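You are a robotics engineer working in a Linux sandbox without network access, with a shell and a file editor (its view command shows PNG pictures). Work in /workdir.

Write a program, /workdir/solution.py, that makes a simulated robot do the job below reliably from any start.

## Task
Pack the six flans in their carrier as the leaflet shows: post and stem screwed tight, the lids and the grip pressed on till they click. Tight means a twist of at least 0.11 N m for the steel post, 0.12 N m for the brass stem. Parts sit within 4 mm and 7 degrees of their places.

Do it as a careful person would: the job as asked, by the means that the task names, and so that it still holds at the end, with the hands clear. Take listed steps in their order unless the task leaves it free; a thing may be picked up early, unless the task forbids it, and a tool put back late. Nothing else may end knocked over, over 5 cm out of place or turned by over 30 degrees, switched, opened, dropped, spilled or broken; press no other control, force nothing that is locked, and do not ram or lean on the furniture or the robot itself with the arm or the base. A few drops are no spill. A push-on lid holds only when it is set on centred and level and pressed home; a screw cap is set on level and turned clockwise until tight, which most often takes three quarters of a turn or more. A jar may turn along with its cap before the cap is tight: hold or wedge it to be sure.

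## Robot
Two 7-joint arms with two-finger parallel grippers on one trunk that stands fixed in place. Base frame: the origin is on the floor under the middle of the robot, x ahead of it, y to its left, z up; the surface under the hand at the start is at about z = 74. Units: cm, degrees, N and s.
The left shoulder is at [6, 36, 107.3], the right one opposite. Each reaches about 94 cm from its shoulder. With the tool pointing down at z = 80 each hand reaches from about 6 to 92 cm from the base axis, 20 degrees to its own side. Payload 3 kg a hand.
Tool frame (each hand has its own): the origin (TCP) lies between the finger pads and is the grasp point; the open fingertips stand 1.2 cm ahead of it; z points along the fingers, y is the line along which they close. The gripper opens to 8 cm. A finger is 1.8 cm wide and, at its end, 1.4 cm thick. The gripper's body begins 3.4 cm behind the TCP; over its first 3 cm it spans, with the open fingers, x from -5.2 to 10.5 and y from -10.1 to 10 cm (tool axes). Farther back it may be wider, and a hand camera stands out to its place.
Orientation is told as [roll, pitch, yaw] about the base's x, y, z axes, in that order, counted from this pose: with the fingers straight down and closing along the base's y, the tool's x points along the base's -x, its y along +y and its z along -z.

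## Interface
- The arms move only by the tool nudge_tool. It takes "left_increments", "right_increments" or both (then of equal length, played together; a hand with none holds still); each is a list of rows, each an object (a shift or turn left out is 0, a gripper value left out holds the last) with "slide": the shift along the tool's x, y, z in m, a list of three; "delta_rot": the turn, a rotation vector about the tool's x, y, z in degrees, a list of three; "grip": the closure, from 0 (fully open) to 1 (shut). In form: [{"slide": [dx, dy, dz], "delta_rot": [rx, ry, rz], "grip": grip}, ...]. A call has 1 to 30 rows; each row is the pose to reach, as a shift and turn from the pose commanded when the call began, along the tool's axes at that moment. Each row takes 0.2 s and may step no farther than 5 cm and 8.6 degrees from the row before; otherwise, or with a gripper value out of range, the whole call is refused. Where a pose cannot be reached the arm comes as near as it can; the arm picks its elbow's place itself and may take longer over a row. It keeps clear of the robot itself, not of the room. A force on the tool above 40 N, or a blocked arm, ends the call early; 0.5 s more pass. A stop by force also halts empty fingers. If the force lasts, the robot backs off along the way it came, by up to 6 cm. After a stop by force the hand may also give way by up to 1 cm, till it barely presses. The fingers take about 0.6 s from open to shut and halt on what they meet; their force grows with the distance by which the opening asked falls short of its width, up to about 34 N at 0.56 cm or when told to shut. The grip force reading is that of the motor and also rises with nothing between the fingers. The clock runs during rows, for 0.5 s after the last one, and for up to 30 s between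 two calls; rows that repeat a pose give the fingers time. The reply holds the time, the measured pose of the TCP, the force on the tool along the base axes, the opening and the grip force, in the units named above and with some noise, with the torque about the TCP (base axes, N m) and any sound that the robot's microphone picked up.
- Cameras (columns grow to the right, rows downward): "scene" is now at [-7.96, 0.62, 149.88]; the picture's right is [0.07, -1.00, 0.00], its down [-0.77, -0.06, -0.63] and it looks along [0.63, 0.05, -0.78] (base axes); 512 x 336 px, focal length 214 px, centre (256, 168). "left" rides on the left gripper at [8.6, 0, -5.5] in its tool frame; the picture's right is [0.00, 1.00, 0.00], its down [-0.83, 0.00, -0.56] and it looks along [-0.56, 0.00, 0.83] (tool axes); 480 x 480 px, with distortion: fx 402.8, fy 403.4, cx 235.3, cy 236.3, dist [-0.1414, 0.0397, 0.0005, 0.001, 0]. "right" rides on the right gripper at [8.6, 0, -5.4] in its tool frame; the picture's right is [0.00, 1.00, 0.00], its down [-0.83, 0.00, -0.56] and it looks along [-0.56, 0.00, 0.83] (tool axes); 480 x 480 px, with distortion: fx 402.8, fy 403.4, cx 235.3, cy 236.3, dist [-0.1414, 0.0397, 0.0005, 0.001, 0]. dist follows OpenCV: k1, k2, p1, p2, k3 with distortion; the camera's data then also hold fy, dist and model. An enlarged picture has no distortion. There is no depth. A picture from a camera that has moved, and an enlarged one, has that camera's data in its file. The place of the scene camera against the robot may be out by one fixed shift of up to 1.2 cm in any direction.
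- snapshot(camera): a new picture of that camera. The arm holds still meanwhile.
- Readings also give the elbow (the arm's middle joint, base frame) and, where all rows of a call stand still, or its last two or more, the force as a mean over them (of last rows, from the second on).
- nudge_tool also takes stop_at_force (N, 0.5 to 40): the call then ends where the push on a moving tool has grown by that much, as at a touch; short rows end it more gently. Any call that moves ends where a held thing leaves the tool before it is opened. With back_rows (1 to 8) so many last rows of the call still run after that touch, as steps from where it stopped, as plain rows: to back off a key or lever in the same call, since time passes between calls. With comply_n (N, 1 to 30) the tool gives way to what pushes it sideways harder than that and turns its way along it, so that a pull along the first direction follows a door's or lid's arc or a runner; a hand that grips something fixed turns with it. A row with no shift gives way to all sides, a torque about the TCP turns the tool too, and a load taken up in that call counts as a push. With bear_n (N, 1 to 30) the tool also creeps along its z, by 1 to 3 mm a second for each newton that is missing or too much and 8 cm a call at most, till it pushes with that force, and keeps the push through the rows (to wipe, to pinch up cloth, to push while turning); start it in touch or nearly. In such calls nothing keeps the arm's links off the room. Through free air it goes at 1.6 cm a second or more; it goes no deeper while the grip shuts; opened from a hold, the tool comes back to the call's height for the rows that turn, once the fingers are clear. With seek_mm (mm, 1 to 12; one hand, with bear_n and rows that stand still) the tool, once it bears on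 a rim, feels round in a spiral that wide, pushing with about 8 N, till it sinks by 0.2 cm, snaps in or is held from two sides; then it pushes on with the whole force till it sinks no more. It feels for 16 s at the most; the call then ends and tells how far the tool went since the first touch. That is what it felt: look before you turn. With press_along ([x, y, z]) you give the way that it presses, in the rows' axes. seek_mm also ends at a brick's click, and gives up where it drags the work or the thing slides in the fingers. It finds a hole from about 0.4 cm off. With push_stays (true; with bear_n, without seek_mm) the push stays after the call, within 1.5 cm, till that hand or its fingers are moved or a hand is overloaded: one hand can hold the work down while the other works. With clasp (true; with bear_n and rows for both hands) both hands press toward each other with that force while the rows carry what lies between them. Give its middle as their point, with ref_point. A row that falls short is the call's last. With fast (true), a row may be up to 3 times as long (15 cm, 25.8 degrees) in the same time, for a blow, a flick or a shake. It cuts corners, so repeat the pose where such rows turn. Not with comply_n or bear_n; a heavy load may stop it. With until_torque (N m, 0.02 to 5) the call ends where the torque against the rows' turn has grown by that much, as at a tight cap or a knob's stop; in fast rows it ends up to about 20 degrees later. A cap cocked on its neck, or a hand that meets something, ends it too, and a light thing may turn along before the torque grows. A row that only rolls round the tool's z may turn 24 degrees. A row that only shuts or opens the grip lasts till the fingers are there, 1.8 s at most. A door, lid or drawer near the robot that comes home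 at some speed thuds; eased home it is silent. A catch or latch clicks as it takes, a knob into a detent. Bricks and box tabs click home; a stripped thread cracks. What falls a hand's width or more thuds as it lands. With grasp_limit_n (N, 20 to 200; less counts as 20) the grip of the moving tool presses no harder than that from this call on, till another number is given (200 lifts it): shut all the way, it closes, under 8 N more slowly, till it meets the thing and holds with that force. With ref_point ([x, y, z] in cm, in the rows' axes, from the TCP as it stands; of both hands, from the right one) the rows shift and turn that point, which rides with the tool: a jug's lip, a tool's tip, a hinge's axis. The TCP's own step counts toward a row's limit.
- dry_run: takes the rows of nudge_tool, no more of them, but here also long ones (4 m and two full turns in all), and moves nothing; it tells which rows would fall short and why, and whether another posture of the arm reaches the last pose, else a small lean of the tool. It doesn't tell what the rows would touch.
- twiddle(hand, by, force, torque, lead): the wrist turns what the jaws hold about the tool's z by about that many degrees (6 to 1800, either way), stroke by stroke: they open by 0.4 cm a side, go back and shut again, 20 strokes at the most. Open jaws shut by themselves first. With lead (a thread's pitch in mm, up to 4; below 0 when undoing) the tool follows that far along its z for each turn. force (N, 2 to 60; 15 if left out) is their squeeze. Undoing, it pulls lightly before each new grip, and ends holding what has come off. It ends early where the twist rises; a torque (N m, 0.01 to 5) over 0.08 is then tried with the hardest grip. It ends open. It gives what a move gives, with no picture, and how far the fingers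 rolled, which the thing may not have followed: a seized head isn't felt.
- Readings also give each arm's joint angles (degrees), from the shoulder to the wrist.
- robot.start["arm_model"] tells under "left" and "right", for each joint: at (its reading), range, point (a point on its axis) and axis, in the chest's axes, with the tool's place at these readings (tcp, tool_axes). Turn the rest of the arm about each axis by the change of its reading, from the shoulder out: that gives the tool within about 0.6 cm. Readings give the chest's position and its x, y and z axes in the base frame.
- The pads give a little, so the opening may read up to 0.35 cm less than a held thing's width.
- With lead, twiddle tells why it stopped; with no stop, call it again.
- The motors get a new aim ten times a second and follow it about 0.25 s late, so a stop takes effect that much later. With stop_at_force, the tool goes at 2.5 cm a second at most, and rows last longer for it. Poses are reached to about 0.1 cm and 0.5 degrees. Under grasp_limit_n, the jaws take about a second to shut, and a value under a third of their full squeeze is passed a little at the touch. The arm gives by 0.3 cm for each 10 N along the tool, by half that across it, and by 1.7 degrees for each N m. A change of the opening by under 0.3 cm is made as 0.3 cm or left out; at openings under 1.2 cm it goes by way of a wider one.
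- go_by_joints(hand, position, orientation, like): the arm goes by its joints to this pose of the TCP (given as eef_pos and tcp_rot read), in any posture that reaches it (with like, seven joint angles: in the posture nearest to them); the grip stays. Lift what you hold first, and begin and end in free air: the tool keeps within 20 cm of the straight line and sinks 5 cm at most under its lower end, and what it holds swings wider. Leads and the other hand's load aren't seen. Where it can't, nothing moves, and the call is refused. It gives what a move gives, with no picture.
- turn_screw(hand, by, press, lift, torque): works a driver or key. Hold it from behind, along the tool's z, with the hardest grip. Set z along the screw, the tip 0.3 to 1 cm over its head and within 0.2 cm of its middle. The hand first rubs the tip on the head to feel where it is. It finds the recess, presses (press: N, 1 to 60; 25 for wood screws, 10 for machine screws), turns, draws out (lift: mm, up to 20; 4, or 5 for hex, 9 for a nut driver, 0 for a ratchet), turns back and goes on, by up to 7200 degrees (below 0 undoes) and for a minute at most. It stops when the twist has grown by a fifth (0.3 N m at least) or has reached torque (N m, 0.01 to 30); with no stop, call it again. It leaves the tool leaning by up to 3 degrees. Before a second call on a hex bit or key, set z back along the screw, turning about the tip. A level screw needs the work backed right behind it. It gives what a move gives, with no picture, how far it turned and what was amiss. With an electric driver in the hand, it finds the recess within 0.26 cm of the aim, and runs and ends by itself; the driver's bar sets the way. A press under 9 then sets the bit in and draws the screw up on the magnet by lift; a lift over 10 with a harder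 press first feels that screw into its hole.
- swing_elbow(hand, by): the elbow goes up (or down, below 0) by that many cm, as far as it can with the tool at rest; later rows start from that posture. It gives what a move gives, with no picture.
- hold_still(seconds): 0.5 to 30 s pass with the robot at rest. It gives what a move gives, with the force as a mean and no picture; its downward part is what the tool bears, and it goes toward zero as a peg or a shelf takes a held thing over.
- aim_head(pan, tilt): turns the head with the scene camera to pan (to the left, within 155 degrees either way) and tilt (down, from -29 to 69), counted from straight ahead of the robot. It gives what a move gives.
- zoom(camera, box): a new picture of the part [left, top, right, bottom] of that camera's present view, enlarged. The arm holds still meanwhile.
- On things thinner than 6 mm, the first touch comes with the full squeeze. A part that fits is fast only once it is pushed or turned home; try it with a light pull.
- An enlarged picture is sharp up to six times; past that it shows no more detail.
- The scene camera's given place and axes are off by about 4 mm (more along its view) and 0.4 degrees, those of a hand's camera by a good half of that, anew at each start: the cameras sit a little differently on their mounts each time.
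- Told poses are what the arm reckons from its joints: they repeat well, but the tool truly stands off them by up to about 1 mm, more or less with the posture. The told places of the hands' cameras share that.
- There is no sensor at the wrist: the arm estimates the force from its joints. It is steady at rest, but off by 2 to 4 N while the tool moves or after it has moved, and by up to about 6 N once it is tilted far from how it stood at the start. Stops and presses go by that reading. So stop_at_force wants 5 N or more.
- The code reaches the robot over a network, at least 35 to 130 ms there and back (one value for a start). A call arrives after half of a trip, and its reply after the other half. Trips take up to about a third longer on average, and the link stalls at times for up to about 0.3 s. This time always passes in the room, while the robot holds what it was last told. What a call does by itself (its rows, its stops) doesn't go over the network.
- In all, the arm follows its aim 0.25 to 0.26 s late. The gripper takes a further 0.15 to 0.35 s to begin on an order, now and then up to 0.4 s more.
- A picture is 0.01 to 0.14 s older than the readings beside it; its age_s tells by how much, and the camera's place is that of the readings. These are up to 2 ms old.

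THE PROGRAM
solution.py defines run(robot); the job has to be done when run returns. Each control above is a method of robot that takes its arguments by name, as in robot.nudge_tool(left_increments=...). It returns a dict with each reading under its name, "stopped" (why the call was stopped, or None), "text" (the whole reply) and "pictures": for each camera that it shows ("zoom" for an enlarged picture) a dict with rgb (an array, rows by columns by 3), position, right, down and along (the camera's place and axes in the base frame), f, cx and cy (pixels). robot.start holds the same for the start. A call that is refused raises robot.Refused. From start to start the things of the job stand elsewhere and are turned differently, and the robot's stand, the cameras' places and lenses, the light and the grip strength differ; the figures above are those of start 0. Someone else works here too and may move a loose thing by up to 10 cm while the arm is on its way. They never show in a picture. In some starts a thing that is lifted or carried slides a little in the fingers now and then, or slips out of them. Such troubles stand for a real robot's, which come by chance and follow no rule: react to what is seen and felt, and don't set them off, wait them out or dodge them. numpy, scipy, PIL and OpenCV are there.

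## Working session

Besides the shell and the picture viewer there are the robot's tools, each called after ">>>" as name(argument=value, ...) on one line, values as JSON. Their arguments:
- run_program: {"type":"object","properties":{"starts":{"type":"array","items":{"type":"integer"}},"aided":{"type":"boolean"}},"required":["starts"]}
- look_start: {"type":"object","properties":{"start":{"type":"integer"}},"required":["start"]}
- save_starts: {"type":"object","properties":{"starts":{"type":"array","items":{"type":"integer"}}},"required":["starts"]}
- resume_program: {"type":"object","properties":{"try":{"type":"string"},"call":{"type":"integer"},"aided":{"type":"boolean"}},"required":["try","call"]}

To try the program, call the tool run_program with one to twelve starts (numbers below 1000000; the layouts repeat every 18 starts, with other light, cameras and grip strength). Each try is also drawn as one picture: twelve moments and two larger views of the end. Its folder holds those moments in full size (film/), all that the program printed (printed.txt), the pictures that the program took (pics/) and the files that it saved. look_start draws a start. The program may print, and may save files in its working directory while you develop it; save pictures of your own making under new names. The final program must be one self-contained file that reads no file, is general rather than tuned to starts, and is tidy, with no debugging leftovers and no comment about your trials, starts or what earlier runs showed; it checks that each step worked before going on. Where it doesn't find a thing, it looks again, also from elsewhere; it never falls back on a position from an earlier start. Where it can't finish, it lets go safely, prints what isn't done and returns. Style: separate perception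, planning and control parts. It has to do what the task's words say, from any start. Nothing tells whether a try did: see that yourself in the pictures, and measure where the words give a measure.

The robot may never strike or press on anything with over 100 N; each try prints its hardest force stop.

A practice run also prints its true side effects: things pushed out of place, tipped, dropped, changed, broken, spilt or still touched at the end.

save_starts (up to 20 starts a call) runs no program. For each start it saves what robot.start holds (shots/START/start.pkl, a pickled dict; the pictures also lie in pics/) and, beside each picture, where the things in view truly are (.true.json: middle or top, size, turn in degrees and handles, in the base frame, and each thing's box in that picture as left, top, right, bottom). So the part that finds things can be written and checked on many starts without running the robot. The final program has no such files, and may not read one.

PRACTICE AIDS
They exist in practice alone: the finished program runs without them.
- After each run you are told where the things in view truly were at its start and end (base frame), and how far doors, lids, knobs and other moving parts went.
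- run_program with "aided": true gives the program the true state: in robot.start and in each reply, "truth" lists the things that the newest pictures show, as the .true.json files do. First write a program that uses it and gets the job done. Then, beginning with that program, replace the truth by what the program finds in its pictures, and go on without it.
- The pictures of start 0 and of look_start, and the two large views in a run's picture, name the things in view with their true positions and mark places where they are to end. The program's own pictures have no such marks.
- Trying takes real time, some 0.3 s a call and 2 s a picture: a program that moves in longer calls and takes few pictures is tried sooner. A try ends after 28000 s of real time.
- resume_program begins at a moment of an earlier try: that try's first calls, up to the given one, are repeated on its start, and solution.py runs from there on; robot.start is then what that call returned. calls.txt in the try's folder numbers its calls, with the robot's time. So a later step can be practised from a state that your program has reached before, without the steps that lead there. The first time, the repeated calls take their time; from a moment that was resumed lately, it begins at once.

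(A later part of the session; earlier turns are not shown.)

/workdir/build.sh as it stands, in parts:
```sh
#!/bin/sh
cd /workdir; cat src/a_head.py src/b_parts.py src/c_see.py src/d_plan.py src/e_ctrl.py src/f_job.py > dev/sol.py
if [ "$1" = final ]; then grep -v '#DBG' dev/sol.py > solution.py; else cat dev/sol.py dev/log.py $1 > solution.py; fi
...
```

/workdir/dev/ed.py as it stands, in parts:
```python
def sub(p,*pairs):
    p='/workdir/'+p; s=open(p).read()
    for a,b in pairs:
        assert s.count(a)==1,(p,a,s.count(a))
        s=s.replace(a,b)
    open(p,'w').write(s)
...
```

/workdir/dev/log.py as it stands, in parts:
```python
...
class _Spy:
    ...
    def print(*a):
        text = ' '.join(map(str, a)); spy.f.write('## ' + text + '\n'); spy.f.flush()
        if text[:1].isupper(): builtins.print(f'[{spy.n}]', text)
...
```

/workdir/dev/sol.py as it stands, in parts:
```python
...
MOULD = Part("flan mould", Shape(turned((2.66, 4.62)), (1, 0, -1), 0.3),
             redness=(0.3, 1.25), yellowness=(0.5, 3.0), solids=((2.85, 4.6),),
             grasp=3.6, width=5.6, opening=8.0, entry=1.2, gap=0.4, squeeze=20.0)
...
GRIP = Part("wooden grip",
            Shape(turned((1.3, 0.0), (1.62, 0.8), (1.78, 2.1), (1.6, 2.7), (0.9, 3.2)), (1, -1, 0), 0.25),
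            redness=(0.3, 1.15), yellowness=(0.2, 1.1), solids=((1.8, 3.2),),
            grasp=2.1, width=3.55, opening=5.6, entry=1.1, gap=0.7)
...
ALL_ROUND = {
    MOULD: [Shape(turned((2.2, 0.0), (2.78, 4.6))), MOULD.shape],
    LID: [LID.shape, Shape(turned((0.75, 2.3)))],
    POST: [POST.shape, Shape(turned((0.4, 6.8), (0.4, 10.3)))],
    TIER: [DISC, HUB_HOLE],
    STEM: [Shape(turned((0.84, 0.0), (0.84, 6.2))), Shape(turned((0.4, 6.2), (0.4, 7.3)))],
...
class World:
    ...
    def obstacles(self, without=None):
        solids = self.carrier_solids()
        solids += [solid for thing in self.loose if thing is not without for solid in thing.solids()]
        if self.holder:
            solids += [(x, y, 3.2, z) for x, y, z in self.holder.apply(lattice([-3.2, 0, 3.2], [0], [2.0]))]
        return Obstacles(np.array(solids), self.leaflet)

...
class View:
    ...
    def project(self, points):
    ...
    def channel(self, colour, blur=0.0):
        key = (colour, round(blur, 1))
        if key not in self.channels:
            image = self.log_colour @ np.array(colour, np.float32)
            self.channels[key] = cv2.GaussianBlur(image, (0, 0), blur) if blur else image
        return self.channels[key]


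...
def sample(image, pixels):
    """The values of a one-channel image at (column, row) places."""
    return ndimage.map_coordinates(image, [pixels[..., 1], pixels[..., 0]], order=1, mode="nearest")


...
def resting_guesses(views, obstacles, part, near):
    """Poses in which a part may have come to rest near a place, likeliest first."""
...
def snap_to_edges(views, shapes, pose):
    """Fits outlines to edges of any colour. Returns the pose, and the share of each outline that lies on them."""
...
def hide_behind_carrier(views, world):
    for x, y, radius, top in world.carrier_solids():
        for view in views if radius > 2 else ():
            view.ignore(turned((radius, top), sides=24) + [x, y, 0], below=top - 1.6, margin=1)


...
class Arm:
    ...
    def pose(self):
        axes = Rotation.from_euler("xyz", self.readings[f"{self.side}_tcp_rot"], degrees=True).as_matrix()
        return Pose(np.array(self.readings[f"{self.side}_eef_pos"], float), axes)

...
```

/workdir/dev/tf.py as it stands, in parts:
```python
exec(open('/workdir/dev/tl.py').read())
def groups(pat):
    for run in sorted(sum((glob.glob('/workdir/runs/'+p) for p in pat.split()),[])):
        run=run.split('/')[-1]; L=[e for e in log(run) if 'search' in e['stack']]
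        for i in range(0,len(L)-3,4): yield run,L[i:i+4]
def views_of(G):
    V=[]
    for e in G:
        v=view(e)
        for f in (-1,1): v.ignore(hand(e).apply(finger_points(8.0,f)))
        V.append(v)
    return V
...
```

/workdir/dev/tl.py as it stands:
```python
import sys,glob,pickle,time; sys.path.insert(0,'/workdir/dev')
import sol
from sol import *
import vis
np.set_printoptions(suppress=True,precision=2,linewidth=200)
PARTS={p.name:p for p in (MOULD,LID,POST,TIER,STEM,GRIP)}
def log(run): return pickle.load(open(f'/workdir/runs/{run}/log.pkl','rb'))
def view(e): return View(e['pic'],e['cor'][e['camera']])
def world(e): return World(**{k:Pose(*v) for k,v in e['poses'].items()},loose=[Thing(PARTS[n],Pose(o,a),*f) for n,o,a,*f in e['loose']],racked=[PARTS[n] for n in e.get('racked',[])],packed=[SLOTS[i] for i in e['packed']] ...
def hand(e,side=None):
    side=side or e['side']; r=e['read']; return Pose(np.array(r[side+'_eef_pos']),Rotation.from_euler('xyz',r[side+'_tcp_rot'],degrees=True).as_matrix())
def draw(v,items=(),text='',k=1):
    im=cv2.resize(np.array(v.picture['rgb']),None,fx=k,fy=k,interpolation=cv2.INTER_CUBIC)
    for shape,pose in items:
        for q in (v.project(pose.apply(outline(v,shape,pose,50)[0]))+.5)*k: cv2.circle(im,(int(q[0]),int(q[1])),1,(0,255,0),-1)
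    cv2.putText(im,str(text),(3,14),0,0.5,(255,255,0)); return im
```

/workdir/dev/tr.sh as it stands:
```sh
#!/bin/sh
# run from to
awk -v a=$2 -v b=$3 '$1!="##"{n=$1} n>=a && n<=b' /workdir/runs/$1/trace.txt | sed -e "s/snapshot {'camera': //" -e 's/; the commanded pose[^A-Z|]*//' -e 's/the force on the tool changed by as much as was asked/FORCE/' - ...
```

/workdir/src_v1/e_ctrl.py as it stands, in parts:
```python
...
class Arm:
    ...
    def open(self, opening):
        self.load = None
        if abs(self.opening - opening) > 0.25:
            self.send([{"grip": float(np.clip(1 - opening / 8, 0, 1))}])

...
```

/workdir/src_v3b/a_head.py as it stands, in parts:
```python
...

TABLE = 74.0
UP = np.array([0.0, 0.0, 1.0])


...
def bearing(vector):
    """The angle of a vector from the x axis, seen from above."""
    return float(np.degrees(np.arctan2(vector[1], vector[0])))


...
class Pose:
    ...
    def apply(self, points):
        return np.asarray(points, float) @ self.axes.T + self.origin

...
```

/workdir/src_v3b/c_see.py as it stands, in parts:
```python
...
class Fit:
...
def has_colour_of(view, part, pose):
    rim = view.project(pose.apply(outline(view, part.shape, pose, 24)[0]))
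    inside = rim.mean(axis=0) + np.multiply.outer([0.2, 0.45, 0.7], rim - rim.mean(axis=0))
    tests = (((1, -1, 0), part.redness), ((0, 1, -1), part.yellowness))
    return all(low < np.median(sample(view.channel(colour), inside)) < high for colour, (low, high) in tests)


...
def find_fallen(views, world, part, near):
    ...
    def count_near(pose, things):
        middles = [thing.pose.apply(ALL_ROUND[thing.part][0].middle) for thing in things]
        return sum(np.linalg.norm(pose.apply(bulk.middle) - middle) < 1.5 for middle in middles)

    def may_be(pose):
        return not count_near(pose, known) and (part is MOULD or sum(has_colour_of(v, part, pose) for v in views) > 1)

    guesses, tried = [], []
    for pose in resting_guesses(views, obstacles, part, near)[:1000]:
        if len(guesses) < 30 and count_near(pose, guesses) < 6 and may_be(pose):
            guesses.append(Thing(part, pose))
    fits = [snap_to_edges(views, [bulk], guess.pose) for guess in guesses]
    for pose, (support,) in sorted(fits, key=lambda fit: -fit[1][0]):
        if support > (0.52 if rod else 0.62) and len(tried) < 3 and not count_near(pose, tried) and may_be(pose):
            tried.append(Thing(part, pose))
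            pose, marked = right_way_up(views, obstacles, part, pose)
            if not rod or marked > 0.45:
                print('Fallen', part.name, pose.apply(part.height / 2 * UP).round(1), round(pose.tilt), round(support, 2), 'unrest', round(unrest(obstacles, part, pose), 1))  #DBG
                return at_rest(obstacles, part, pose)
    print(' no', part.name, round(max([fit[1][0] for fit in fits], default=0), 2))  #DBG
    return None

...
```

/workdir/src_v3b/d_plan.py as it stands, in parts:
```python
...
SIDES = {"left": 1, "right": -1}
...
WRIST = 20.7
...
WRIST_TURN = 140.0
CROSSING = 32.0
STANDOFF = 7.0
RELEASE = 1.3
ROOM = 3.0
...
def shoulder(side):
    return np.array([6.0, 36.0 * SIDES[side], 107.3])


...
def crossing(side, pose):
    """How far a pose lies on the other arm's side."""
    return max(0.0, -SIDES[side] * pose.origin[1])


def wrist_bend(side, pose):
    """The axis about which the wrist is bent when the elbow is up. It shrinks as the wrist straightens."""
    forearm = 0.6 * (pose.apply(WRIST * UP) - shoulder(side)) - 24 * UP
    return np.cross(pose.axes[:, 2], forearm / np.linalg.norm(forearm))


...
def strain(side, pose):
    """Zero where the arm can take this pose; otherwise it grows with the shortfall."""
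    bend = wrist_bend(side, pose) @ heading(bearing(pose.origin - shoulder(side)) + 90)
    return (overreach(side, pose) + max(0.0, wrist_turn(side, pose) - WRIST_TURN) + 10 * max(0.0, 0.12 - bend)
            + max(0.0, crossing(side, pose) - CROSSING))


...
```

>>> run_program(starts=[29,33,35,36,22,31], aided=true)

```text
start 29: the program ran to its end; ended at 1223 s after 541 calls; force stops 0; side effects: none; picture: runs/020_start29/film.png
truly, at the start (base frame, cm): flan carrier base middle [65.0, -5.0, 75.4], turned -90.0 degrees; upper flan tier middle [72.5, 16.4, 75.2], turned -91.0 degrees; filled flan mould middle [49.7, -17.9, 76.3], turned 71.0 degrees; filled flan mould middle [88.6, -36.6, 76.3], turned -62.0 degrees; filled flan mould middle [66.5, -47.6, 76.3], turned 81.0 degrees; filled flan mould middle [58.2, -24.3, 76.3], turned 97.0 degrees; filled flan mould middle [50.1, -7.6, 76.3], turned 109.0 degrees; filled flan mould middle [58.0, -36.5, 76.3], turned -109.0 degrees; steel post middle [75.1, -27.4, 79.6], turned -102.0 degrees; brass stem middle [73.8, -33.7, 78.1], turned -102.0 degrees; wooden grip middle [79.6, -13.6, 75.6], turned -61.0 degrees; white flan lid middle [49.3, 6.4, 75.1], turned -145.0 degrees; white flan lid middle [55.9, 17.7, 75.1], turned -4.0 degrees; white flan lid middle [39.7, 28.5, 75.1], turned -70.0 degrees; white flan lid middle [55.3, 34.2, 75.1], turned -84.0 degrees; white flan lid middle [85.5, 39.5, 75.1], turned -144.0 degrees
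truly, at the end (base frame, cm): flan carrier base middle [65.0, -5.0, 75.4], turned -90.0 degrees; upper flan tier middle [64.9, -5.0, 83.6], turned -90.0 degrees; filled flan mould middle [62.0, -9.9, 77.5], turned 88.0 degrees; filled flan mould middle [62.0, -0.1, 85.1], turned 20.0 degrees; filled flan mould middle [62.1, -9.9, 85.1], turned 95.0 degrees; filled flan mould middle [62.2, -0.2, 77.5], turned 120.0 degrees; filled flan mould middle [70.6, -5.1, 85.1], turned -117.0 degrees; steel post middle [65.0, -5.0, 80.8], turned -121.0 degrees; brass stem middle [65.0, -5.0, 88.5], turned -165.0 degrees; wooden grip middle [65.0, -5.0, 92.6], turned -51.0 degrees; white flan lid middle [62.2, -0.2, 80.4], turned -146.0 degrees; white flan lid middle [70.6, -5.1, 88.0], turned -1.0 degrees; white flan lid middle [62.0, -0.1, 88.0], turned -69.0 degrees; white flan lid middle [62.1, -9.9, 88.0], turned -157.0 degrees; white flan lid middle [62.0, -9.9, 80.4], turned 86.0 degrees
[40] Setback: the flan mould isn't where it was.
[49] Fallen flan mould [44.8 -9.6 76.3] 5 0.81 unrest -0.2
[68] DROP 0 flan mould [ 62. -10.  81.] r 6 -> ([62.0, -9.9, 77.5], 0)
[68] Setback: dropped.
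[78] Fallen flan mould [62.  -9.9 77.5] 4 0.77 unrest 0.0
[115] DROP 2 flan mould [ 65. -15.  85.] r 10 -> ([64.4, -19.0, 76.3], 0)
[115] Setback: dropped.
[125] Fallen flan mould [ 64.4 -19.1  76.4] 3 0.86 unrest -0.1
[186] Seek lid 0.19
[205] DROP 5 lid [72. -1. 84.] r 8 -> ([73.7, 0.2, 76.3], 22)
[205] Setback: dropped.
[217] Fallen lid [73.6  0.2 76.4] 21 1.0 unrest 0.0
[227] Righting 4 right [73.8  0.5 77.4 57.7  5. ] 16
[249] Fallen lid [45.   7.1 75.1] 2 0.91 unrest -0.1
[250] Unwind
[341] Slide 0.33
[439] Skew 2.1
[460] DROP 14 brass stem [ 64. -12.  96.] r 7 -> ([62.8, -21.0, 74.8], 90)
[460] Setback: dropped.
[471] Fallen brass stem [ 62.8 -20.9  74.9] 92 0.85 unrest 0.0
[478] Righting 25 right [ 62.8 -22.4  75.8  91.8 -10. ] 82
[497] Fallen brass stem [ 47.8 -31.9  77.6] 0 0.85 unrest -0.1
[538] The six flans are packed.
packed 16 cpu 82

start 33: the program ran to its end; ended at 1076 s after 560 calls; force stops 0; side effects: none; picture: runs/020_start33/film.png
truly, at the start (base frame, cm): flan carrier base middle [61.3, 10.7, 75.4], turned -92.0 degrees; upper flan tier middle [70.4, 33.2, 75.2], turned -87.0 degrees; filled flan mould middle [55.0, -11.8, 76.3], turned 159.0 degrees; filled flan mould middle [42.2, 6.1, 76.3], turned 50.0 degrees; filled flan mould middle [47.1, -20.3, 76.3], turned -94.0 degrees; filled flan mould middle [65.5, -8.2, 76.3], turned -39.0 degrees; filled flan mould middle [44.4, -5.0, 76.3], turned 25.0 degrees; filled flan mould middle [58.7, -27.3, 76.3], turned -159.0 degrees; steel post middle [76.2, 4.3, 79.6], turned -84.0 degrees; brass stem middle [76.9, -2.0, 78.1], turned -84.0 degrees; wooden grip middle [75.7, 18.6, 75.6], turned 68.0 degrees; white flan lid middle [43.8, 21.5, 75.1], turned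 3.0 degrees; white flan lid middle [54.3, 28.2, 75.1], turned 35.0 degrees; white flan lid middle [33.5, 37.6, 75.1], turned -61.0 degrees; white flan lid middle [78.4, 57.5, 75.1], turned -74.0 degrees; white flan lid middle [87.8, 42.9, 75.1], turned 67.0 degrees
truly, at the end (base frame, cm): flan carrier base middle [61.3, 10.7, 75.4], turned -92.0 degrees; upper flan tier middle [61.3, 10.7, 83.6], turned -92.0 degrees; filled flan mould middle [58.5, 15.8, 85.1], turned -174.0 degrees; filled flan mould middle [58.3, 6.0, 77.5], turned 37.0 degrees; filled flan mould middle [58.3, 6.0, 85.1], turned -95.0 degrees; filled flan mould middle [67.0, 10.6, 85.1], turned 177.0 degrees; brass stem middle [63.8, 1.3, 74.9], turned 110.0 degrees; wooden grip middle [51.1, 32.0, 75.6], turned 68.0 degrees; white flan lid middle [58.5, 15.8, 88.0], turned 0.0 degrees; white flan lid middle [67.0, 10.6, 88.0], turned -42.0 degrees; white flan lid middle [58.3, 6.0, 88.0], turned 63.0 degrees; white flan lid middle [58.3, 6.0, 80.4], turned 140.0 degrees
[81] DROP 2 flan mould [52. 12. 82.] r 9 -> ([50.1, 11.8, 76.8], 18)
[81] Setback: dropped.
[91] Fallen flan mould [49.9 11.8 76.8] 18 0.9 unrest -0.0
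[97] Righting 3 left [ 49.6  11.9  78.1 -12.7 -15. ] 3
[116] Fallen flan mould [36.  11.  76.1] 3 0.85 unrest -0.3
[245] DROP 7 upper tier [65. 20. 91.] r 10 -> ([66.8, 24.4, 75.9], 5)
[245] Setback: dropped.
[256] Fallen upper tier [66.7 24.3 76. ] 5 0.9 unrest 0.0
[262] Righting 2 left [  66.7   24.5   77.7 -116.8   -5. ] 0
[280] Fallen upper tier [62.9 44.  75.3] 0 0.95 unrest 0.1
[385] DROP 12 lid [73. 14. 92.] r 13 -> ([76.4, 16.2, 75.1], 0)
[385] Setback: dropped.
[396] Fallen lid [76.2 16.1 75.2] 1 0.9 unrest -0.0
[456] DROP 14 brass stem [63.  5. 96.] r 6 -> ([63.8, 1.3, 74.9], 90)
[456] Setback: dropped.
[470] Unwind
[524] Fallen brass stem [63.7  1.4 75. ] 89 0.9 unrest 0.0
[524] Setback: no hand can get at the fallen brass stem.
[535] Setback: no hand can get at the fallen brass stem.
[540] Setback: no hand can get at the fallen brass stem.
[545] Setback: no hand can get at the fallen brass stem.
[550] Setback: no hand can get at the fallen brass stem.
[555] Setback: no hand can get at the fallen brass stem.
[560] Setback: no hand can get at the fallen brass stem.
[560] Giving up: the brass stem isn't in its place after 8 attempts. Not done: brass stem, wooden grip.
packed 14 cpu 115

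start 35: the program ran to its end; ended at 788 s after 411 calls; force stops 0; side effects: none; picture: runs/020_start35/film.png
truly, at the start (base frame, cm): flan carrier base middle [48.7, -10.2, 75.4], turned 174.0 degrees; upper flan tier middle [68.7, 11.8, 75.2], turned -88.0 degrees; filled flan mould middle [36.3, -37.1, 76.3], turned 174.0 degrees; filled flan mould middle [57.5, -39.8, 76.3], turned -68.0 degrees; filled flan mould middle [62.0, -49.2, 76.3], turned -12.0 degrees; filled flan mould middle [62.1, -30.8, 76.3], turned -111.0 degrees; filled flan mould middle [48.8, -50.5, 76.3], turned -154.0 degrees; filled flan mould middle [45.8, -26.7, 76.3], turned 112.0 degrees; steel post middle [76.8, -14.5, 79.6], turned -90.0 degrees; brass stem middle [76.8, -20.9, 78.1], turned -90.0 degrees; wooden grip middle [66.4, -11.6, 75.6], turned -97.0 degrees; white flan lid middle [41.8, 6.5, 75.1], turned -4.0 degrees; white flan lid middle [53.1, 9.1, 75.1], turned -94.0 degrees; white flan lid middle [44.5, 21.8, 75.1], turned -128.0 degrees; white flan lid middle [54.9, 30.8, 75.1], turned -155.0 degrees; white flan lid middle [66.6, 35.8, 75.1], turned -135.0 degrees
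truly, at the end (base frame, cm): flan carrier base middle [48.7, -10.2, 75.4], turned 174.0 degrees; upper flan tier middle [68.7, 11.8, 75.2], turned -88.0 degrees; filled flan mould middle [44.2, -6.9, 77.5], turned 137.0 degrees; filled flan mould middle [57.5, -39.8, 76.3], turned -68.0 degrees; filled flan mould middle [62.0, -49.2, 76.3], turned -12.0 degrees; filled flan mould middle [53.8, -7.8, 77.5], turned -126.0 degrees; filled flan mould middle [48.8, -50.5, 76.3], turned -154.0 degrees; filled flan mould middle [48.1, -15.8, 77.5], turned 115.0 degrees; steel post middle [36.1, 9.7, 79.1], turned -150.0 degrees; brass stem middle [76.8, -20.9, 78.1], turned -90.0 degrees; wooden grip middle [66.4, -11.6, 75.6], turned -97.0 degrees; white flan lid middle [44.2, -6.9, 80.4], turned -1.0 degrees; white flan lid middle [65.9, -29.0, 75.1], turned -91.0 degrees; white flan lid middle [44.5, 21.8, 75.1], turned -128.0 degrees; white flan lid middle [54.9, 30.8, 75.1], turned -155.0 degrees; white flan lid middle [53.8, -7.8, 80.4], turned -130.0 degrees
[68] DROP 1 flan mould [ 56. -14.  85.] r 9 -> ([57.5, -15.7, 77.0], 26)
[68] Setback: dropped.
[78] Fallen flan mould [ 57.5 -15.7  77. ] 27 0.87 unrest -0.0
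[85] Righting 6 right [ 58.1 -16.   78.2 151.1 -20. ] 7
[103] Fallen flan mould [ 63.1 -28.8  76. ] 1 0.82 unrest -0.3
[149] DROP 3 lid [42.  3. 84.] r 15 -> ([41.9, 6.3, 75.1], 0)
[149] Setback: dropped.
[161] Fallen lid [41.9  6.3 75.3] 2 0.9 unrest -0.0
[198] DROP 4 lid [54. -8. 83.] r 6 -> ([53.8, -7.8, 80.5], 0)
[198] Setback: dropped.
[210] Fallen lid [53.8 -7.8 80.5] 1 0.99 unrest 0.0
[217] Righting 4 right [53.8 -7.8 81.5 74.9 -0. ] 0
[236] Fallen lid [ 65.9 -29.   75.1] 2 0.88 unrest -0.1
[291] DROP 6 steel post [ 55. -15.  89.] r 8 -> ([62.5, -16.2, 74.8], 90)
[291] Setback: dropped.
[302] Fallen steel post [ 62.5 -16.1  75.1] 92 0.75 unrest 0.0
[309] Righting 37 right [ 63.1 -16.2  75.9 176.7  -5. ] 85
[320] Shortfall
[320] Unwind
[379] Fallen steel post [ 81.2 -17.4  75.3] 88 0.57 unrest 0.1
[379] Setback: no hand can get at the fallen steel post.
[386] Setback: no hand can get at the fallen steel post.
[391] Setback: no hand can get at the fallen steel post.
[396] Setback: no hand can get at the fallen steel post.
[401] Setback: no hand can get at the fallen steel post.
[406] Setback: no hand can get at the fallen steel post.
[411] Setback: no hand can get at the fallen steel post.
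[411] Giving up: the steel post isn't in its place after 8 attempts. Not done: steel post, upper tier, flan mould, flan mould, flan mould, lid, lid, lid, brass stem, wooden grip.
packed 6 cpu 120

start 36: the program ran to its end; ended at 1684 s after 714 calls; force stops 0; side effects: none; picture: runs/020_start36/film.png
truly, at the start (base frame, cm): flan carrier base middle [52.5, 4.3, 75.4], turned 171.0 degrees; upper flan tier middle [68.9, 29.9, 75.2], turned -79.0 degrees; filled flan mould middle [53.5, -10.5, 76.3], turned -90.0 degrees; filled flan mould middle [43.9, -39.1, 76.3], turned -36.0 degrees; filled flan mould middle [63.7, -38.5, 76.3], turned 34.0 degrees; filled flan mould middle [34.7, -3.6, 76.3], turned -173.0 degrees; filled flan mould middle [75.3, -31.6, 76.3], turned 128.0 degrees; filled flan mould middle [62.8, -17.8, 76.3], turned -30.0 degrees; steel post middle [73.6, -5.9, 79.6], turned -82.0 degrees; brass stem middle [74.5, -12.2, 78.1], turned -82.0 degrees; wooden grip middle [66.4, 3.5, 75.6], turned 95.0 degrees; white flan lid middle [53.1, 30.0, 75.1], turned -88.0 degrees; white flan lid middle [40.6, 40.2, 75.1], turned -11.0 degrees; white flan lid middle [52.9, 42.6, 75.1], turned -98.0 degrees; white flan lid middle [36.2, 14.3, 75.1], turned 139.0 degrees; white flan lid middle [66.2, 50.1, 75.1], turned -43.0 degrees
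truly, at the end (base frame, cm): flan carrier base middle [52.5, 4.3, 75.4], turned 170.0 degrees; upper flan tier middle [52.5, 4.4, 83.6], turned -70.0 degrees; filled flan mould middle [51.5, -1.2, 77.5], turned -89.0 degrees; filled flan mould middle [51.5, -1.3, 85.1], turned -29.0 degrees; filled flan mould middle [48.2, 8.0, 85.1], turned -27.0 degrees; filled flan mould middle [48.2, 7.9, 77.5], turned -152.0 degrees; filled flan mould middle [57.7, 6.3, 85.1], turned -40.0 degrees; brass stem middle [52.5, 4.3, 88.5], turned -56.0 degrees; wooden grip middle [57.8, -1.2, 84.7], turned 84.0 degrees; white flan lid middle [51.5, -1.3, 88.0], turned -93.0 degrees; white flan lid middle [48.2, 8.0, 88.0], turned -8.0 degrees; white flan lid middle [57.7, 6.3, 88.0], turned -63.0 degrees; white flan lid middle [51.5, -1.2, 80.4], turned -85.0 degrees
[16] Unwind
[29] Unwind
[165] DROP 6 steel post [56.  3. 90.] r 4 -> ([58.5, 1.2, 80.3], 0)
[165] Setback: dropped.
[186] Unwind
[196] Fallen steel post [58.5  1.1 80.3] 1 0.62 unrest 0.0
[196] Righting 1 left [ 58.5   1.2  82.2 -77.7  -0. ] 1
[214] Fallen steel post [39.  23.1 79.1] 0 0.71 unrest -0.1
[249] DROP 7 upper tier [61. 10. 91.] r 10 -> ([62.7, 12.3, 79.1], 28)
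[249] Setback: dropped.
[260] Fallen upper tier [62.8 12.3 79.2] 28 0.85 unrest -0.1
[266] Righting 5 left [  63.3   12.9   80.7 -133.9  -25. ] 3
[285] Fallen upper tier [36.  23.  75.2] 0 0.96 unrest -0.0
[308] Unwind
[355] Setback: the flan mould slipped out of the fingers.
[366] Fallen flan mould [ 63.7 -38.5  76.3] 4 0.84 unrest -0.2
[384] Resight
[424] Setback: the lid slipped out of the fingers.
[435] Fallen lid [69.2 25.9 75.1] 2 0.94 unrest -0.1
[519] DROP 15 wooden grip [52.  4. 96.] r 0 -> ([57.8, -1.2, 84.7], 139)
[519] Setback: dropped.
[615] Unwind
[645] Unwind
[702] Unwind
[712] Giving up: no wooden grip is to be found on the table. Not done: wooden grip.
packed 15 cpu 226

start 22: the program ran to its end; ended at 1162 s after 584 calls; force stops 0; side effects: none; picture: runs/020_start22/film.png
truly, at the start (base frame, cm): flan carrier base middle [63.4, -4.7, 75.4], turned -90.0 degrees; upper flan tier middle [76.8, 15.6, 75.2], turned -92.0 degrees; filled flan mould middle [59.0, -18.9, 76.3], turned -100.0 degrees; filled flan mould middle [56.8, -29.6, 76.3], turned 159.0 degrees; filled flan mould middle [67.4, -31.1, 76.3], turned -176.0 degrees; filled flan mould middle [70.5, -22.0, 76.3], turned 144.0 degrees; filled flan mould middle [43.9, -13.0, 76.3], turned 133.0 degrees; filled flan mould middle [54.7, -41.3, 76.3], turned -63.0 degrees; steel post middle [79.9, -15.3, 79.6], turned -84.0 degrees; brass stem middle [80.6, -21.6, 78.1], turned -84.0 degrees; wooden grip middle [77.7, 0.8, 75.6], turned -23.0 degrees; white flan lid middle [60.6, 10.1, 75.1], turned 109.0 degrees; white flan lid middle [59.2, 37.6, 75.1], turned 165.0 degrees; white flan lid middle [60.2, 25.3, 75.1], turned -84.0 degrees; white flan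 lid middle [44.8, 18.7, 75.1], turned -160.0 degrees; white flan lid middle [73.6, 39.0, 75.1], turned -27.0 degrees
truly, at the end (base frame, cm): flan carrier base middle [63.4, -4.6, 75.4], turned -90.0 degrees; upper flan tier middle [63.3, -4.6, 83.6], turned -88.0 degrees; filled flan mould middle [60.6, -9.6, 77.5], turned -100.0 degrees; filled flan mould middle [60.7, -9.6, 85.1], turned 159.0 degrees; filled flan mould middle [68.9, -4.5, 85.1], turned 164.0 degrees; filled flan mould middle [60.5, 0.3, 77.5], turned 154.0 degrees; filled flan mould middle [60.3, 0.3, 85.1], turned 49.0 degrees; steel post middle [63.4, -4.6, 80.8], turned -60.0 degrees; brass stem middle [70.0, -12.0, 74.9], turned -39.0 degrees; wooden grip middle [42.0, 4.0, 75.6], turned -23.0 degrees; white flan lid middle [60.5, 0.3, 80.4], turned 110.0 degrees; white flan lid middle [68.9, -4.5, 88.0], turned -83.0 degrees; white flan lid middle [60.7, -9.6, 88.0], turned -159.0 degrees; white flan lid middle [60.3, 0.3, 88.0], turned 9.0 degrees; white flan lid middle [60.6, -9.6, 80.4], turned -173.0 degrees
[95] Setback: the lid isn't under the fingers.
[107] Fallen lid [60.8 16.1 75.2] 2 0.91 unrest -0.1
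[165] DROP 5 lid [70.  3. 84.] r 10 -> ([70.1, 5.8, 75.9], 14)
[165] Setback: dropped.
[176] Fallen lid [70.2  5.9 75.9] 13 1.0 unrest 0.0
[182] Righting 3 left [  70.     5.7   77.  -132.5   -0. ] 13
[202] Fallen upper tier [76.9 15.7 75.2] 0 0.84 unrest -0.0
[202] Fallen lid [69.1 17.  75.6] 2 0.95 unrest 0.0
[202] Righting 9 left [ 69.   17.   77.6 -12.2  -0. ] 2
[215] Unwind
[225] Fallen lid [45.1 32.  75.2] 2 0.94 unrest -0.0
[249] Unwind
[321] DROP 8 flan mould [ 61. -10.  91.] r 6 -> ([49.6, -20.4, 76.3], 180)
[321] Setback: dropped.
[332] Fallen flan mould [ 49.6 -20.4  76.6] 179 0.86 unrest 0.2
[339] Righting 135 right [ 49.7 -20.7  75.9  92.6 -20. ] 63
[356] Fallen flan mould [ 38.5 -22.3  76.7] 83 0.83 unrest 0.0
[356] Righting 12 right [ 38.3 -23.6  76.9  79.7 -10. ] 68
[372] Unwind
[376] Fallen flan mould [ 38.8 -14.2  76.2] 2 0.78 unrest -0.1
[405] DROP 9 flan mould [ 67. -31.  88.] r 27 -> ([69.8, -30.7, 76.3], 0)
[405] Setback: dropped.
[415] Fallen flan mould [ 69.7 -30.7  76.4] 4 0.82 unrest -0.1
[516] Skew 3.3
[537] DROP 14 brass stem [ 66. -15.  96.] r 11 -> ([70.0, -12.0, 74.9], 90)
[537] Setback: dropped.
[548] Fallen brass stem [ 69.9 -12.1  75.2] 89 0.89 unrest 0.1
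[554] Setback: no hand can get at the fallen brass stem.
[559] Setback: no hand can get at the fallen brass stem.
[564] Setback: no hand can get at the fallen brass stem.
[569] Setback: no hand can get at the fallen brass stem.
[574] Setback: no hand can get at the fallen brass stem.
[579] Setback: no hand can get at the fallen brass stem.
[584] Setback: no hand can get at the fallen brass stem.
[584] Giving up: the brass stem isn't in its place after 8 attempts. Not done: brass stem, wooden grip.
packed 14 cpu 115

start 31: the program ran to its end; ended at 1052 s after 497 calls; force stops 0; side effects: none; picture: runs/020_start31/film.png
truly, at the start (base frame, cm): flan carrier base middle [62.1, -4.6, 75.4], turned -3.0 degrees; upper flan tier middle [70.4, 18.6, 75.2], turned -96.0 degrees; filled flan mould middle [45.3, -23.8, 76.3], turned -162.0 degrees; filled flan mould middle [32.4, -27.9, 76.3], turned -150.0 degrees; filled flan mould middle [52.3, -37.8, 76.3], turned 161.0 degrees; filled flan mould middle [62.0, -32.6, 76.3], turned 41.0 degrees; filled flan mould middle [62.7, -20.1, 76.3], turned -177.0 degrees; filled flan mould middle [73.0, -40.0, 76.3], turned -35.0 degrees; steel post middle [76.5, -19.6, 79.6], turned -95.0 degrees; brass stem middle [75.9, -26.0, 78.1], turned -95.0 degrees; wooden grip middle [56.0, 10.8, 75.6], turned 155.0 degrees; white flan lid middle [45.6, 4.5, 75.1], turned -176.0 degrees; white flan lid middle [34.2, 8.7, 75.1], turned -27.0 degrees; white flan lid middle [47.3, 20.9, 75.1], turned -74.0 degrees; white flan lid middle [49.5, 34.5, 75.1], turned 6.0 degrees; white flan lid middle [67.7, 42.0, 75.1], turned 146.0 degrees
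truly, at the end (base frame, cm): flan carrier base middle [62.0, -4.5, 75.4], turned -3.0 degrees; upper flan tier middle [62.0, -4.5, 83.6], turned -125.0 degrees; filled flan mould middle [57.1, -7.1, 77.5], turned -175.0 degrees; filled flan mould middle [62.4, 1.1, 85.1], turned 163.0 degrees; filled flan mould middle [57.0, -7.0, 85.1], turned 157.0 degrees; filled flan mould middle [66.7, -7.6, 85.1], turned -14.0 degrees; filled flan mould middle [62.4, 1.0, 77.5], turned -24.0 degrees; brass stem middle [62.0, -4.5, 88.5], turned -111.0 degrees; wooden grip middle [62.0, -4.5, 92.6], turned 150.0 degrees; white flan lid middle [57.1, -7.1, 80.4], turned -179.0 degrees; white flan lid middle [57.0, -7.0, 88.0], turned -31.0 degrees; white flan lid middle [66.7, -7.6, 88.0], turned -76.0 degrees; white flan lid middle [62.4, 1.1, 88.0], turned 2.0 degrees
[83] DROP 2 flan mould [62.  1. 85.] r 6 -> ([62.4, 1.5, 78.2], 63)
[83] Setback: dropped.
[95] Fallen flan mould [62.5  1.6 78.2] 64 0.89 unrest 0.0
[101] Righting 10 left [ 62.6   2.7  78.8 -95.6 -15. ] 49
[112] Unwind
[124] Fallen flan mould [38.7 -6.9 76.5] 8 0.81 unrest -0.1
[238] DROP 7 upper tier [65.  2. 91.] r 7 -> ([67.2, 8.0, 79.0], 27)
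[238] Setback: dropped.
[249] Fallen upper tier [67.2  8.1 79.1] 27 0.9 unrest 0.0
[255] Righting 5 left [  67.7    8.7   80.5 -123.7  -25. ] 2
[274] Fallen upper tier [69.  35.1 75.3] 0 0.97 unrest 0.0
[407] Skew -1.8
[454] DROP 15 wooden grip [58.  5. 96.] r 10 -> ([57.3, 7.9, 75.6], 0)
[454] Setback: dropped.
[462] Unwind
[468] Fallen wooden grip [57.3  7.9 75.8] 9 0.92 unrest -0.0
[494] The six flans are packed.
packed 16 cpu 64
```

```bash
cd /workdir && dev/tr.sh 020_start35 303 345 190; dev/tr.sh 020_start29 478 490 190
```

```text
303 t560.1 n R 30 p[45.02,-51.97,102.98] r[0.0,-0.4,0.3] F[-0.1,1.1,-0.5] w7.98
304 t560.9 n R 1 p[45.04,-51.97,102.98] r[0.0,0.1,-0.3] F[-0.1,1.5,-0.2] w7.98
305 t560.9 'scene'}
306 t560.9 zoom {'camera': 'scene','box': [54,151,275,254]}
307 t560.9 zoom {'camera': 'scene','box': [240,151,460,254]}
308 t560.9 zoom {'camera': 'scene','box': [108,110,269,174]}
309 t560.9 zoom {'camera': 'scene','box': [244,109,405,174]}
## Righting 37 right [ 63.1 -16.2 75.9 176.7 -5. ] 85
310 t563.7 n R 1g p[45.03,-52.01,102.99] r[0.1,0.1,-0.3] F[-0.1,1.6,0.4] w4.08
311 t570.3 n R 30 p[63.57,-16.15,92.76] r[0.3,-5.4,176.6] F[0.1,1.4,0.0] w4.08
312 t571.5 n R 3 p[63.73,-16.15,82.95] r[-0.2,-4.9,177.2] F[-0.8,1.1,0.5] w4.08
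313 t575.2 n {saf6.0} R 15 p[63.1,-16.22,75.81] r[-0.1,-4.9,176.6] F[-1.3,0.4,-0.2] w4.08
314 t576.3 n {lim200.0} R 1g p[63.09,-16.22,75.79] r[-0.1,-4.9,176.6] F[-0.6,0.3,-0.3] w1.79 HELD post [ 0.5 0.02 -1.04] tilt90
315 t577.5 n R 3 p[63.01,-16.22,78.37] r[-0.1,-4.9,176.6] F[0.3,1.6,-2.7] w1.79 HELD post [ 0.53 0.02 -1.02] tilt90
316 t583.8 n R 27 p[35.66,10.6,82.67] r[2.6,85.2,122.6] F[1.5,-0.2,-2.0] w1.79 HELD post [ 0.49 0.02 -0.96] tilt0
317 t587.8 n {saf5.0} R 19 p[35.64,10.56,79.73] r[-2.2,85.3,117.9] F[2.1,-0.6,0.6] w1.79 | stopped in row 17: FORCEHELD post [ 0.45 0.03 -1.01] tilt0
318 t588.9 n R 1g p[35.64,10.56,79.73] r[-2.2,85.3,117.8] F[1.8,-0.6,0.6] w3.69
319 t589.7 n R 6 p[35.16,11.51,79.84] r[3.4,85.1,123.4] F[2.5,-0.6,-0.8] w3.69 | right hand out of reach,approached as far as the arm can: row 1 (row 1: the arm would meet the robot's body; 
320 t591.6 n R 29 p[35.12,11.35,101.05] r[-3.6,84.9,116.3] F[1.7,0.6,-1.2] w3.69 | right hand out of reach,approached as far as the arm can: row 6 (row 6: the arm would meet the other arm; s
## Shortfall
## Unwind
321 t595.0 n R 5 p[35.03,11.42,109.99] r[1.5,84.6,121.5] F[1.3,-1.1,-0.9] w3.69
322 t599.1 go_by_joints {'position': [62.0,-20.0,110.0],'orientation': [0.0,0.0,60.95],'like': [0,15,0,110,0,55,-45]} R p[62.06,-20.05,110.07] r[-0.2,-0.1,60.9] F[0.6,1.0,-1.1] w3.69
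323 t602.7 n R 15 p[44.89,-51.96,102.98] r[-0.1,0.1,0.0] F[0.0,1.6,-0.4] w3.69
324 t604.1 n L 1g p[45.02,51.98,102.89] r[-0.2,0.0,-0.2] F[0.4,-1.2,-1.6] w8.01
325 t610.7 n L 30 p[42.57,6.89,102.93] r[-0.2,-0.1,151.5] F[1.2,0.3,-0.7] w8.01
326 t611.9 n L 3 p[42.49,5.3,99.98] r[0.4,0.2,144.0] F[0.7,-0.5,-0.6] w8.01
327 t611.9 'left'}
328 t615.7 n L 16 p[41.18,16.03,100.05] r[0.1,0.3,-131.0] F[1.0,0.9,-0.8] w8.01
329 t615.7 'left'}
330 t619.8 n L 17 p[29.97,15.26,100.07] r[-0.1,0.2,-40.7] F[0.6,-0.6,-0.9] w8.01
331 t619.8 'left'}
332 t623.2 n L 14 p[29.05,6.06,100.04] r[0.0,0.0,29.3] F[0.1,0.2,-1.6] w8.01
333 t623.2 'left'}
## way steel post (93: 0.79 0.31 0.0)
## way steel post (86: 0.75 0.35 0.0)
## way steel post (100: 0.61 0.50 0.7)
## way steel post (94: 0.82 0.30 0.4)
## way steel post (83: 0.67 0.44 0.4)
## way steel post (89: 0.74 0.34 0.0)
## no steel post 0.84
334 t634.9 n L 17 p[45.09,52.01,102.93] r[0.1,0.2,-0.2] F[0.7,0.2,-0.7] w8.01
335 t636.2 n R 1g p[44.9,-51.96,102.98] r[-0.1,0.1,0.0] F[1.4,1.5,-0.5] w8.01
336 t640.2 n R 17 p[56.95,-3.03,100.11] r[0.0,0.0,-59.5] F[0.3,2.6,1.5] w8.01
337 t640.2 'right'}
338 t644.1 n R 16 p[53.73,-13.52,100.0] r[0.4,0.1,25.2] F[-0.1,2.1,-0.4] w8.01
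339 t644.1 'right'}
340 t648.1 n R 17 p[64.41,-17.23,99.98] r[0.2,0.3,115.1] F[-0.8,1.1,-0.1] w8.01
341 t648.1 'right'}
342 t652.0 n R 16 p[68.47,-7.19,100.05] r[0.1,0.0,-159.5] F[-0.5,0.2,-0.6] w8.01
343 t652.0 'right'}
## no steel post 0.43
344 t665.6 n R 30 p[39.55,-5.65,99.96] r[0.3,-0.2,-5.0] F[0.2,0.7,-0.1] w8.01
345 t667.4 n R 6 p[35.34,-5.59,100.07] r[-0.1,0.0,-34.1] F[0.0,-0.1,-0.8] w8.01
478 t991.4 zoom {'camera': 'scene','box': [243,104,426,177]}
## Righting 25 right [ 62.8 -22.4 75.8 91.8 -10. ] 82
479 t994.1 n R 1g p[45.01,-52.0,102.98] r[-0.4,-0.2,0.3] F[0.0,1.0,-0.9] w4.09
480 t999.3 n R 22 p[62.87,-23.5,82.69] r[0.4,-10.3,91.8] F[-0.5,0.7,1.0] w4.09
481 t1000.1 n R 1 p[62.82,-23.65,82.69] r[-0.1,-10.2,91.9] F[0.2,1.0,-0.5] w4.09
482 t1004.1 n {saf6.0} R 15 p[62.84,-22.42,75.76] r[-0.1,-9.7,91.8] F[-0.2,-0.2,-0.1] w4.09
483 t1005.4 n {lim200.0} R 1g p[62.82,-22.43,75.76] r[-0.1,-9.7,91.3] F[-1.6,0.6,-0.1] w1.79 HELD stem [ 1.25 -0.01 -1.19] tilt90
484 t1006.8 n R 3 p[62.86,-22.45,78.31] r[0.0,-10.0,91.8] F[-0.2,1.2,-3.5] w1.79 HELD stem [ 1.27 0.01 -1.15] tilt90
485 t1012.0 n R 22 p[48.95,-32.07,82.14] r[-0.5,82.3,-0.3] F[1.3,1.1,-0.5] w1.79 HELD stem [ 1.3 -0.03 -1.13] tilt2
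486 t1016.2 n {saf5.0} R 19 p[48.88,-31.97,79.09] r[-0.5,81.8,-0.3] F[1.3,0.7,1.6] w1.79 | stopped in row 18: FORCEHELD stem [ 1.24 -0.02 -1.17] tilt2
487 t1017.5 n R 1g p[48.88,-31.97,79.09] r[-0.5,81.8,-0.3] F[1.3,0.7,1.6] w3.68
488 t1019.5 n R 5 p[56.89,-32.05,80.27] r[2.7,82.0,2.5] F[1.3,0.6,1.6] w3.68 | right hand out of reach,approached as far as the arm can: row 5 (row 5: the arm is stretched; short by 0.3 cm a
489 t1021.6 n R 1g p[56.88,-32.06,80.27] r[2.7,82.0,2.5] F[1.7,0.4,1.4] w8.0
490 t1026.9 n R 22 p[44.57,-24.61,99.96] r[0.0,-0.2,-64.5] F[0.2,-0.5,-1.7] w8.0
```

```bash
cd /workdir && cat > /tmp/e1.py <<'EOF'
import sys; sys.path.insert(0,'/workdir/dev')
from ed import *
sub('src/a_head.py',("TABLE = 74.0\n","TABLE = 74.0\nTABLE_FRONT = 26.0  # the table's edge is nearer to the robot than this\n"))
sub('src/c_see.py',
("        return not count_near(pose, known) and (part is MOULD or sum(has_colour_of(v, part, pose) for v in views) > 1)\n",
"""        return (pose.origin[0] > TABLE_FRONT and not count_near(pose, known)
                and (part is MOULD or sum(has_colour_of(view, part, pose) for view in views) > 1))
"""),
("len(tried) < 3 and not","len(tried) < 4 and not"))
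sub('src/d_plan.py',
("CROSSING = 32.0\n","CROSSING = 32.0\nSWING_IN = 60.0\n"),
('''def wrist_bend(''','''def swing_in(side, pose):
    """The angle by which the arm would point across the trunk."""
    return -SIDES[side] * bearing(pose.apply(WRIST * UP) - shoulder(side))


def wrist_bend('''),
("            + max(0.0, crossing(side, pose) - CROSSING))","            + max(0.0, crossing(side, pose) - CROSSING) + max(0.0, swing_in(side, pose) - SWING_IN))"))
EOF
python /tmp/e1.py && ./build.sh && cat dev/tf.py && python - <<'EOF'
exec(open('dev/tf.py').read())
for run,G in groups('020_start36'):
    if G[-1]['n']>519 and G[-1]['n']<540:
        print(G[-1]['n'],[ (t['name'],t['centre'],t['tilt']) for t in G[-1]['truth'] if 'grip' in t['name']])
        cv2.imwrite('/tmp/e.png',np.vstack([np.hstack([np.array(g['pic']['rgb'],np.uint8) for g in G[i:i+2]]) for i in (0,2)])[...,::-1])
        break
EOF
```

```text
exec(open('/workdir/dev/tl.py').read())
def groups(pat):
    for run in sorted(sum((glob.glob('/workdir/runs/'+p) for p in pat.split()),[])):
        run=run.split('/')[-1]; L=[e for e in log(run) if 'search' in e['stack']]
        for i in range(0,len(L)-3,4): yield run,L[i:i+4]
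def views_of(G):
    V=[]
    for e in G:
        v=view(e)
        for f in (-1,1): v.ignore(hand(e).apply(finger_points(8.0,f)))
        V.append(v)
    return V
def strays(G,within=13):
    """true things near the place that aren't standing or packed"""
    e=G[-1]; seen={}
    for g in G:
        for t in g['truth']: seen[(t['name'],tuple(np.round(np.array(t['centre'])/1.5)))]=t
    out=[]
    for t in seen.values():
        p=[p for n,p in PARTS.items() if n.split()[-1]==t['name'].split()[-1]]
        if p and apart(t['centre'],e['place'])<within and t['tilt']>4 and all(any(np.linalg.norm(np.subtract(t['centre'],q['centre']))<0.3 for q in g['truth']) for g in G[::3]) and not any(np.linalg.norm(np.subtract(t['centre'],q['centre']))<1 for _,q in out): out.append((p[0],t))
    return out
def crop(v,c,half,n=180,items=()):
    k=n/(2*half/v.pixel_size(c)); q=v.project(c)
    M=np.array([[k,0,n/2-k*q[0]],[0,k,n/2-k*q[1]]]); im=cv2.warpAffine(np.array(v.picture['rgb']),M,(n,n),flags=cv2.INTER_CUBIC)
    for shape,pose in items:
        for u in v.project(pose.apply(outline(v,shape,pose,30)[0]))@M[:,:2].T+M[:,2]: cv2.circle(im,(int(u[0]),int(u[1])),1,(0,255,0),-1)
    return im
532 [('wooden grip', [57.8, -1.2, 84.7], 139)]
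```

View /tmp/e.png

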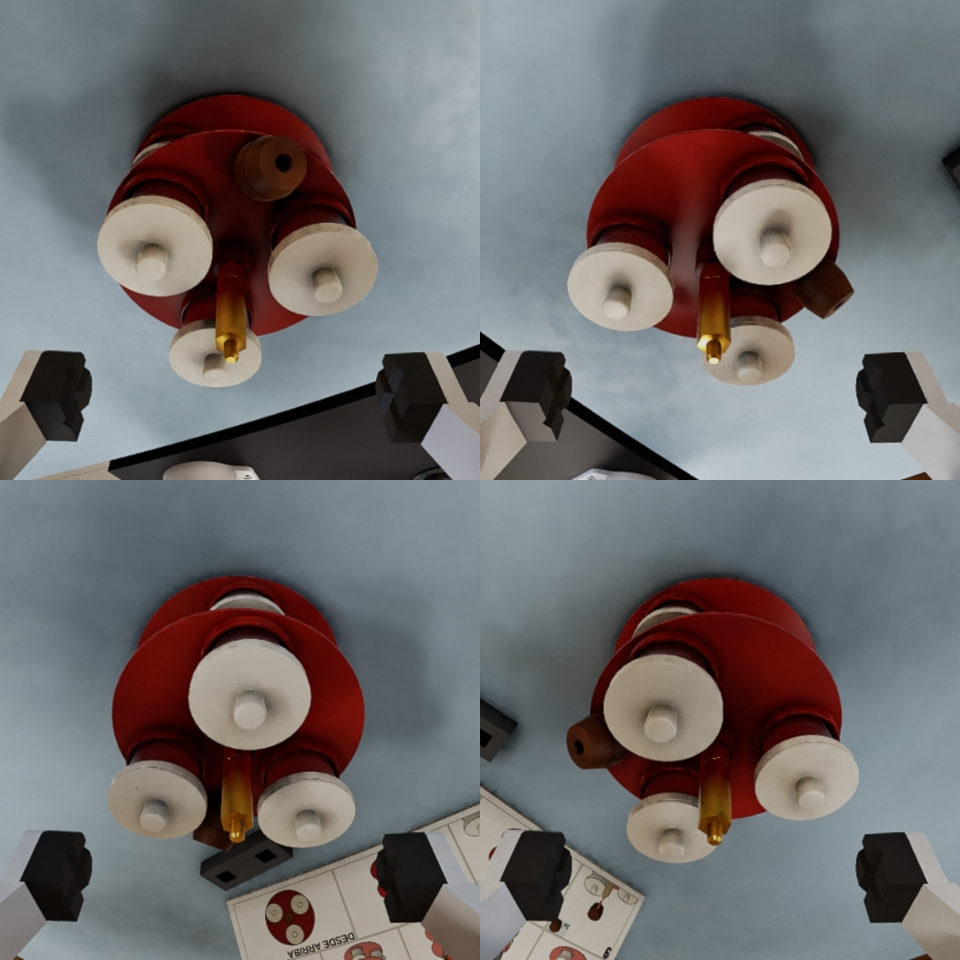

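```bash
cd /workdir && grep -n "no wooden" runs/020_start36/trace.txt | head -4; python - <<'EOF'
exec(open('dev/tf.py').read())
for run,G in groups('020_start36'):
    if G[-1]['n']>519 and G[-1]['n']<540:
        e=G[-1]; w=world(e); V=views_of(G); hide_behind_carrier(V,w); ob=w.obstacles(); c=np.array([57.8,-1.2,84.7])
        gs=resting_guesses(V,ob,GRIP,e['place'])
        k=0
        for i,g in enumerate(gs[:3000]):
            m=g.apply(1.6*UP)
            if np.linalg.norm(m-c)<2 and k<8:
                k+=1; p,s=snap_to_edges(V,ALL_ROUND[GRIP][:1],g)
                print(i,m.round(1),round(g.tilt),[has_colour_of(v,GRIP,g) for v in V],p.apply(1.6*UP).round(1),round(p.tilt),s.round(2),[has_colour_of(v,GRIP,p) for v in V])
        for v in V:
            q=v.project(c); print([round(float(sample(v.channel(col),q[None])[0]),2) for col in ((1,-1,0),(0,1,-1))])
        break
EOF
```

```text
630:##  no wooden grip 0.47
646:##  no wooden grip 0.54
656:##  no wooden grip 0.32
667:##  no wooden grip 0.62
1 [57.9 -1.6 85.1] 105 [True, True, True, True] [57.9 -1.5 85. ] 108 [0.47] [True, True, True, True]
5 [57.9 -1.6 85.1] 105 [True, True, True, True] [57.9 -1.5 85. ] 92 [0.4] [True, True, True, True]
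22 [57.9 -1.6 85.1] 105 [True, True, True, True] [57.9 -1.5 85. ] 109 [0.38] [True, True, True, True]
30 [57.9 -1.6 85.1] 105 [True, True, True, True] [57.9 -1.4 85.1] 116 [0.38] [True, True, True, True]
32 [57.9 -0.9 85.6] 90 [True, True, True, True] [58.  -1.1 84.9] 94 [0.47] [True, True, True, True]
35 [57.9 -1.6 85.6] 90 [True, True, True, True] [57.9 -1.6 85.5] 91 [0.26] [True, True, True, True]
37 [57.9 -1.6 85.4] 75 [True, True, True, True] [57.8 -1.3 84.8] 76 [0.56] [True, True, True, True]
40 [57.9 -1.6 85.6] 90 [True, True, True, True] [57.9 -1.5 85. ] 112 [0.48] [True, True, True, True]
[0.67, 0.51]
[0.7, 0.36]
[0.5, 0.31]
[0.64, 0.48]
```

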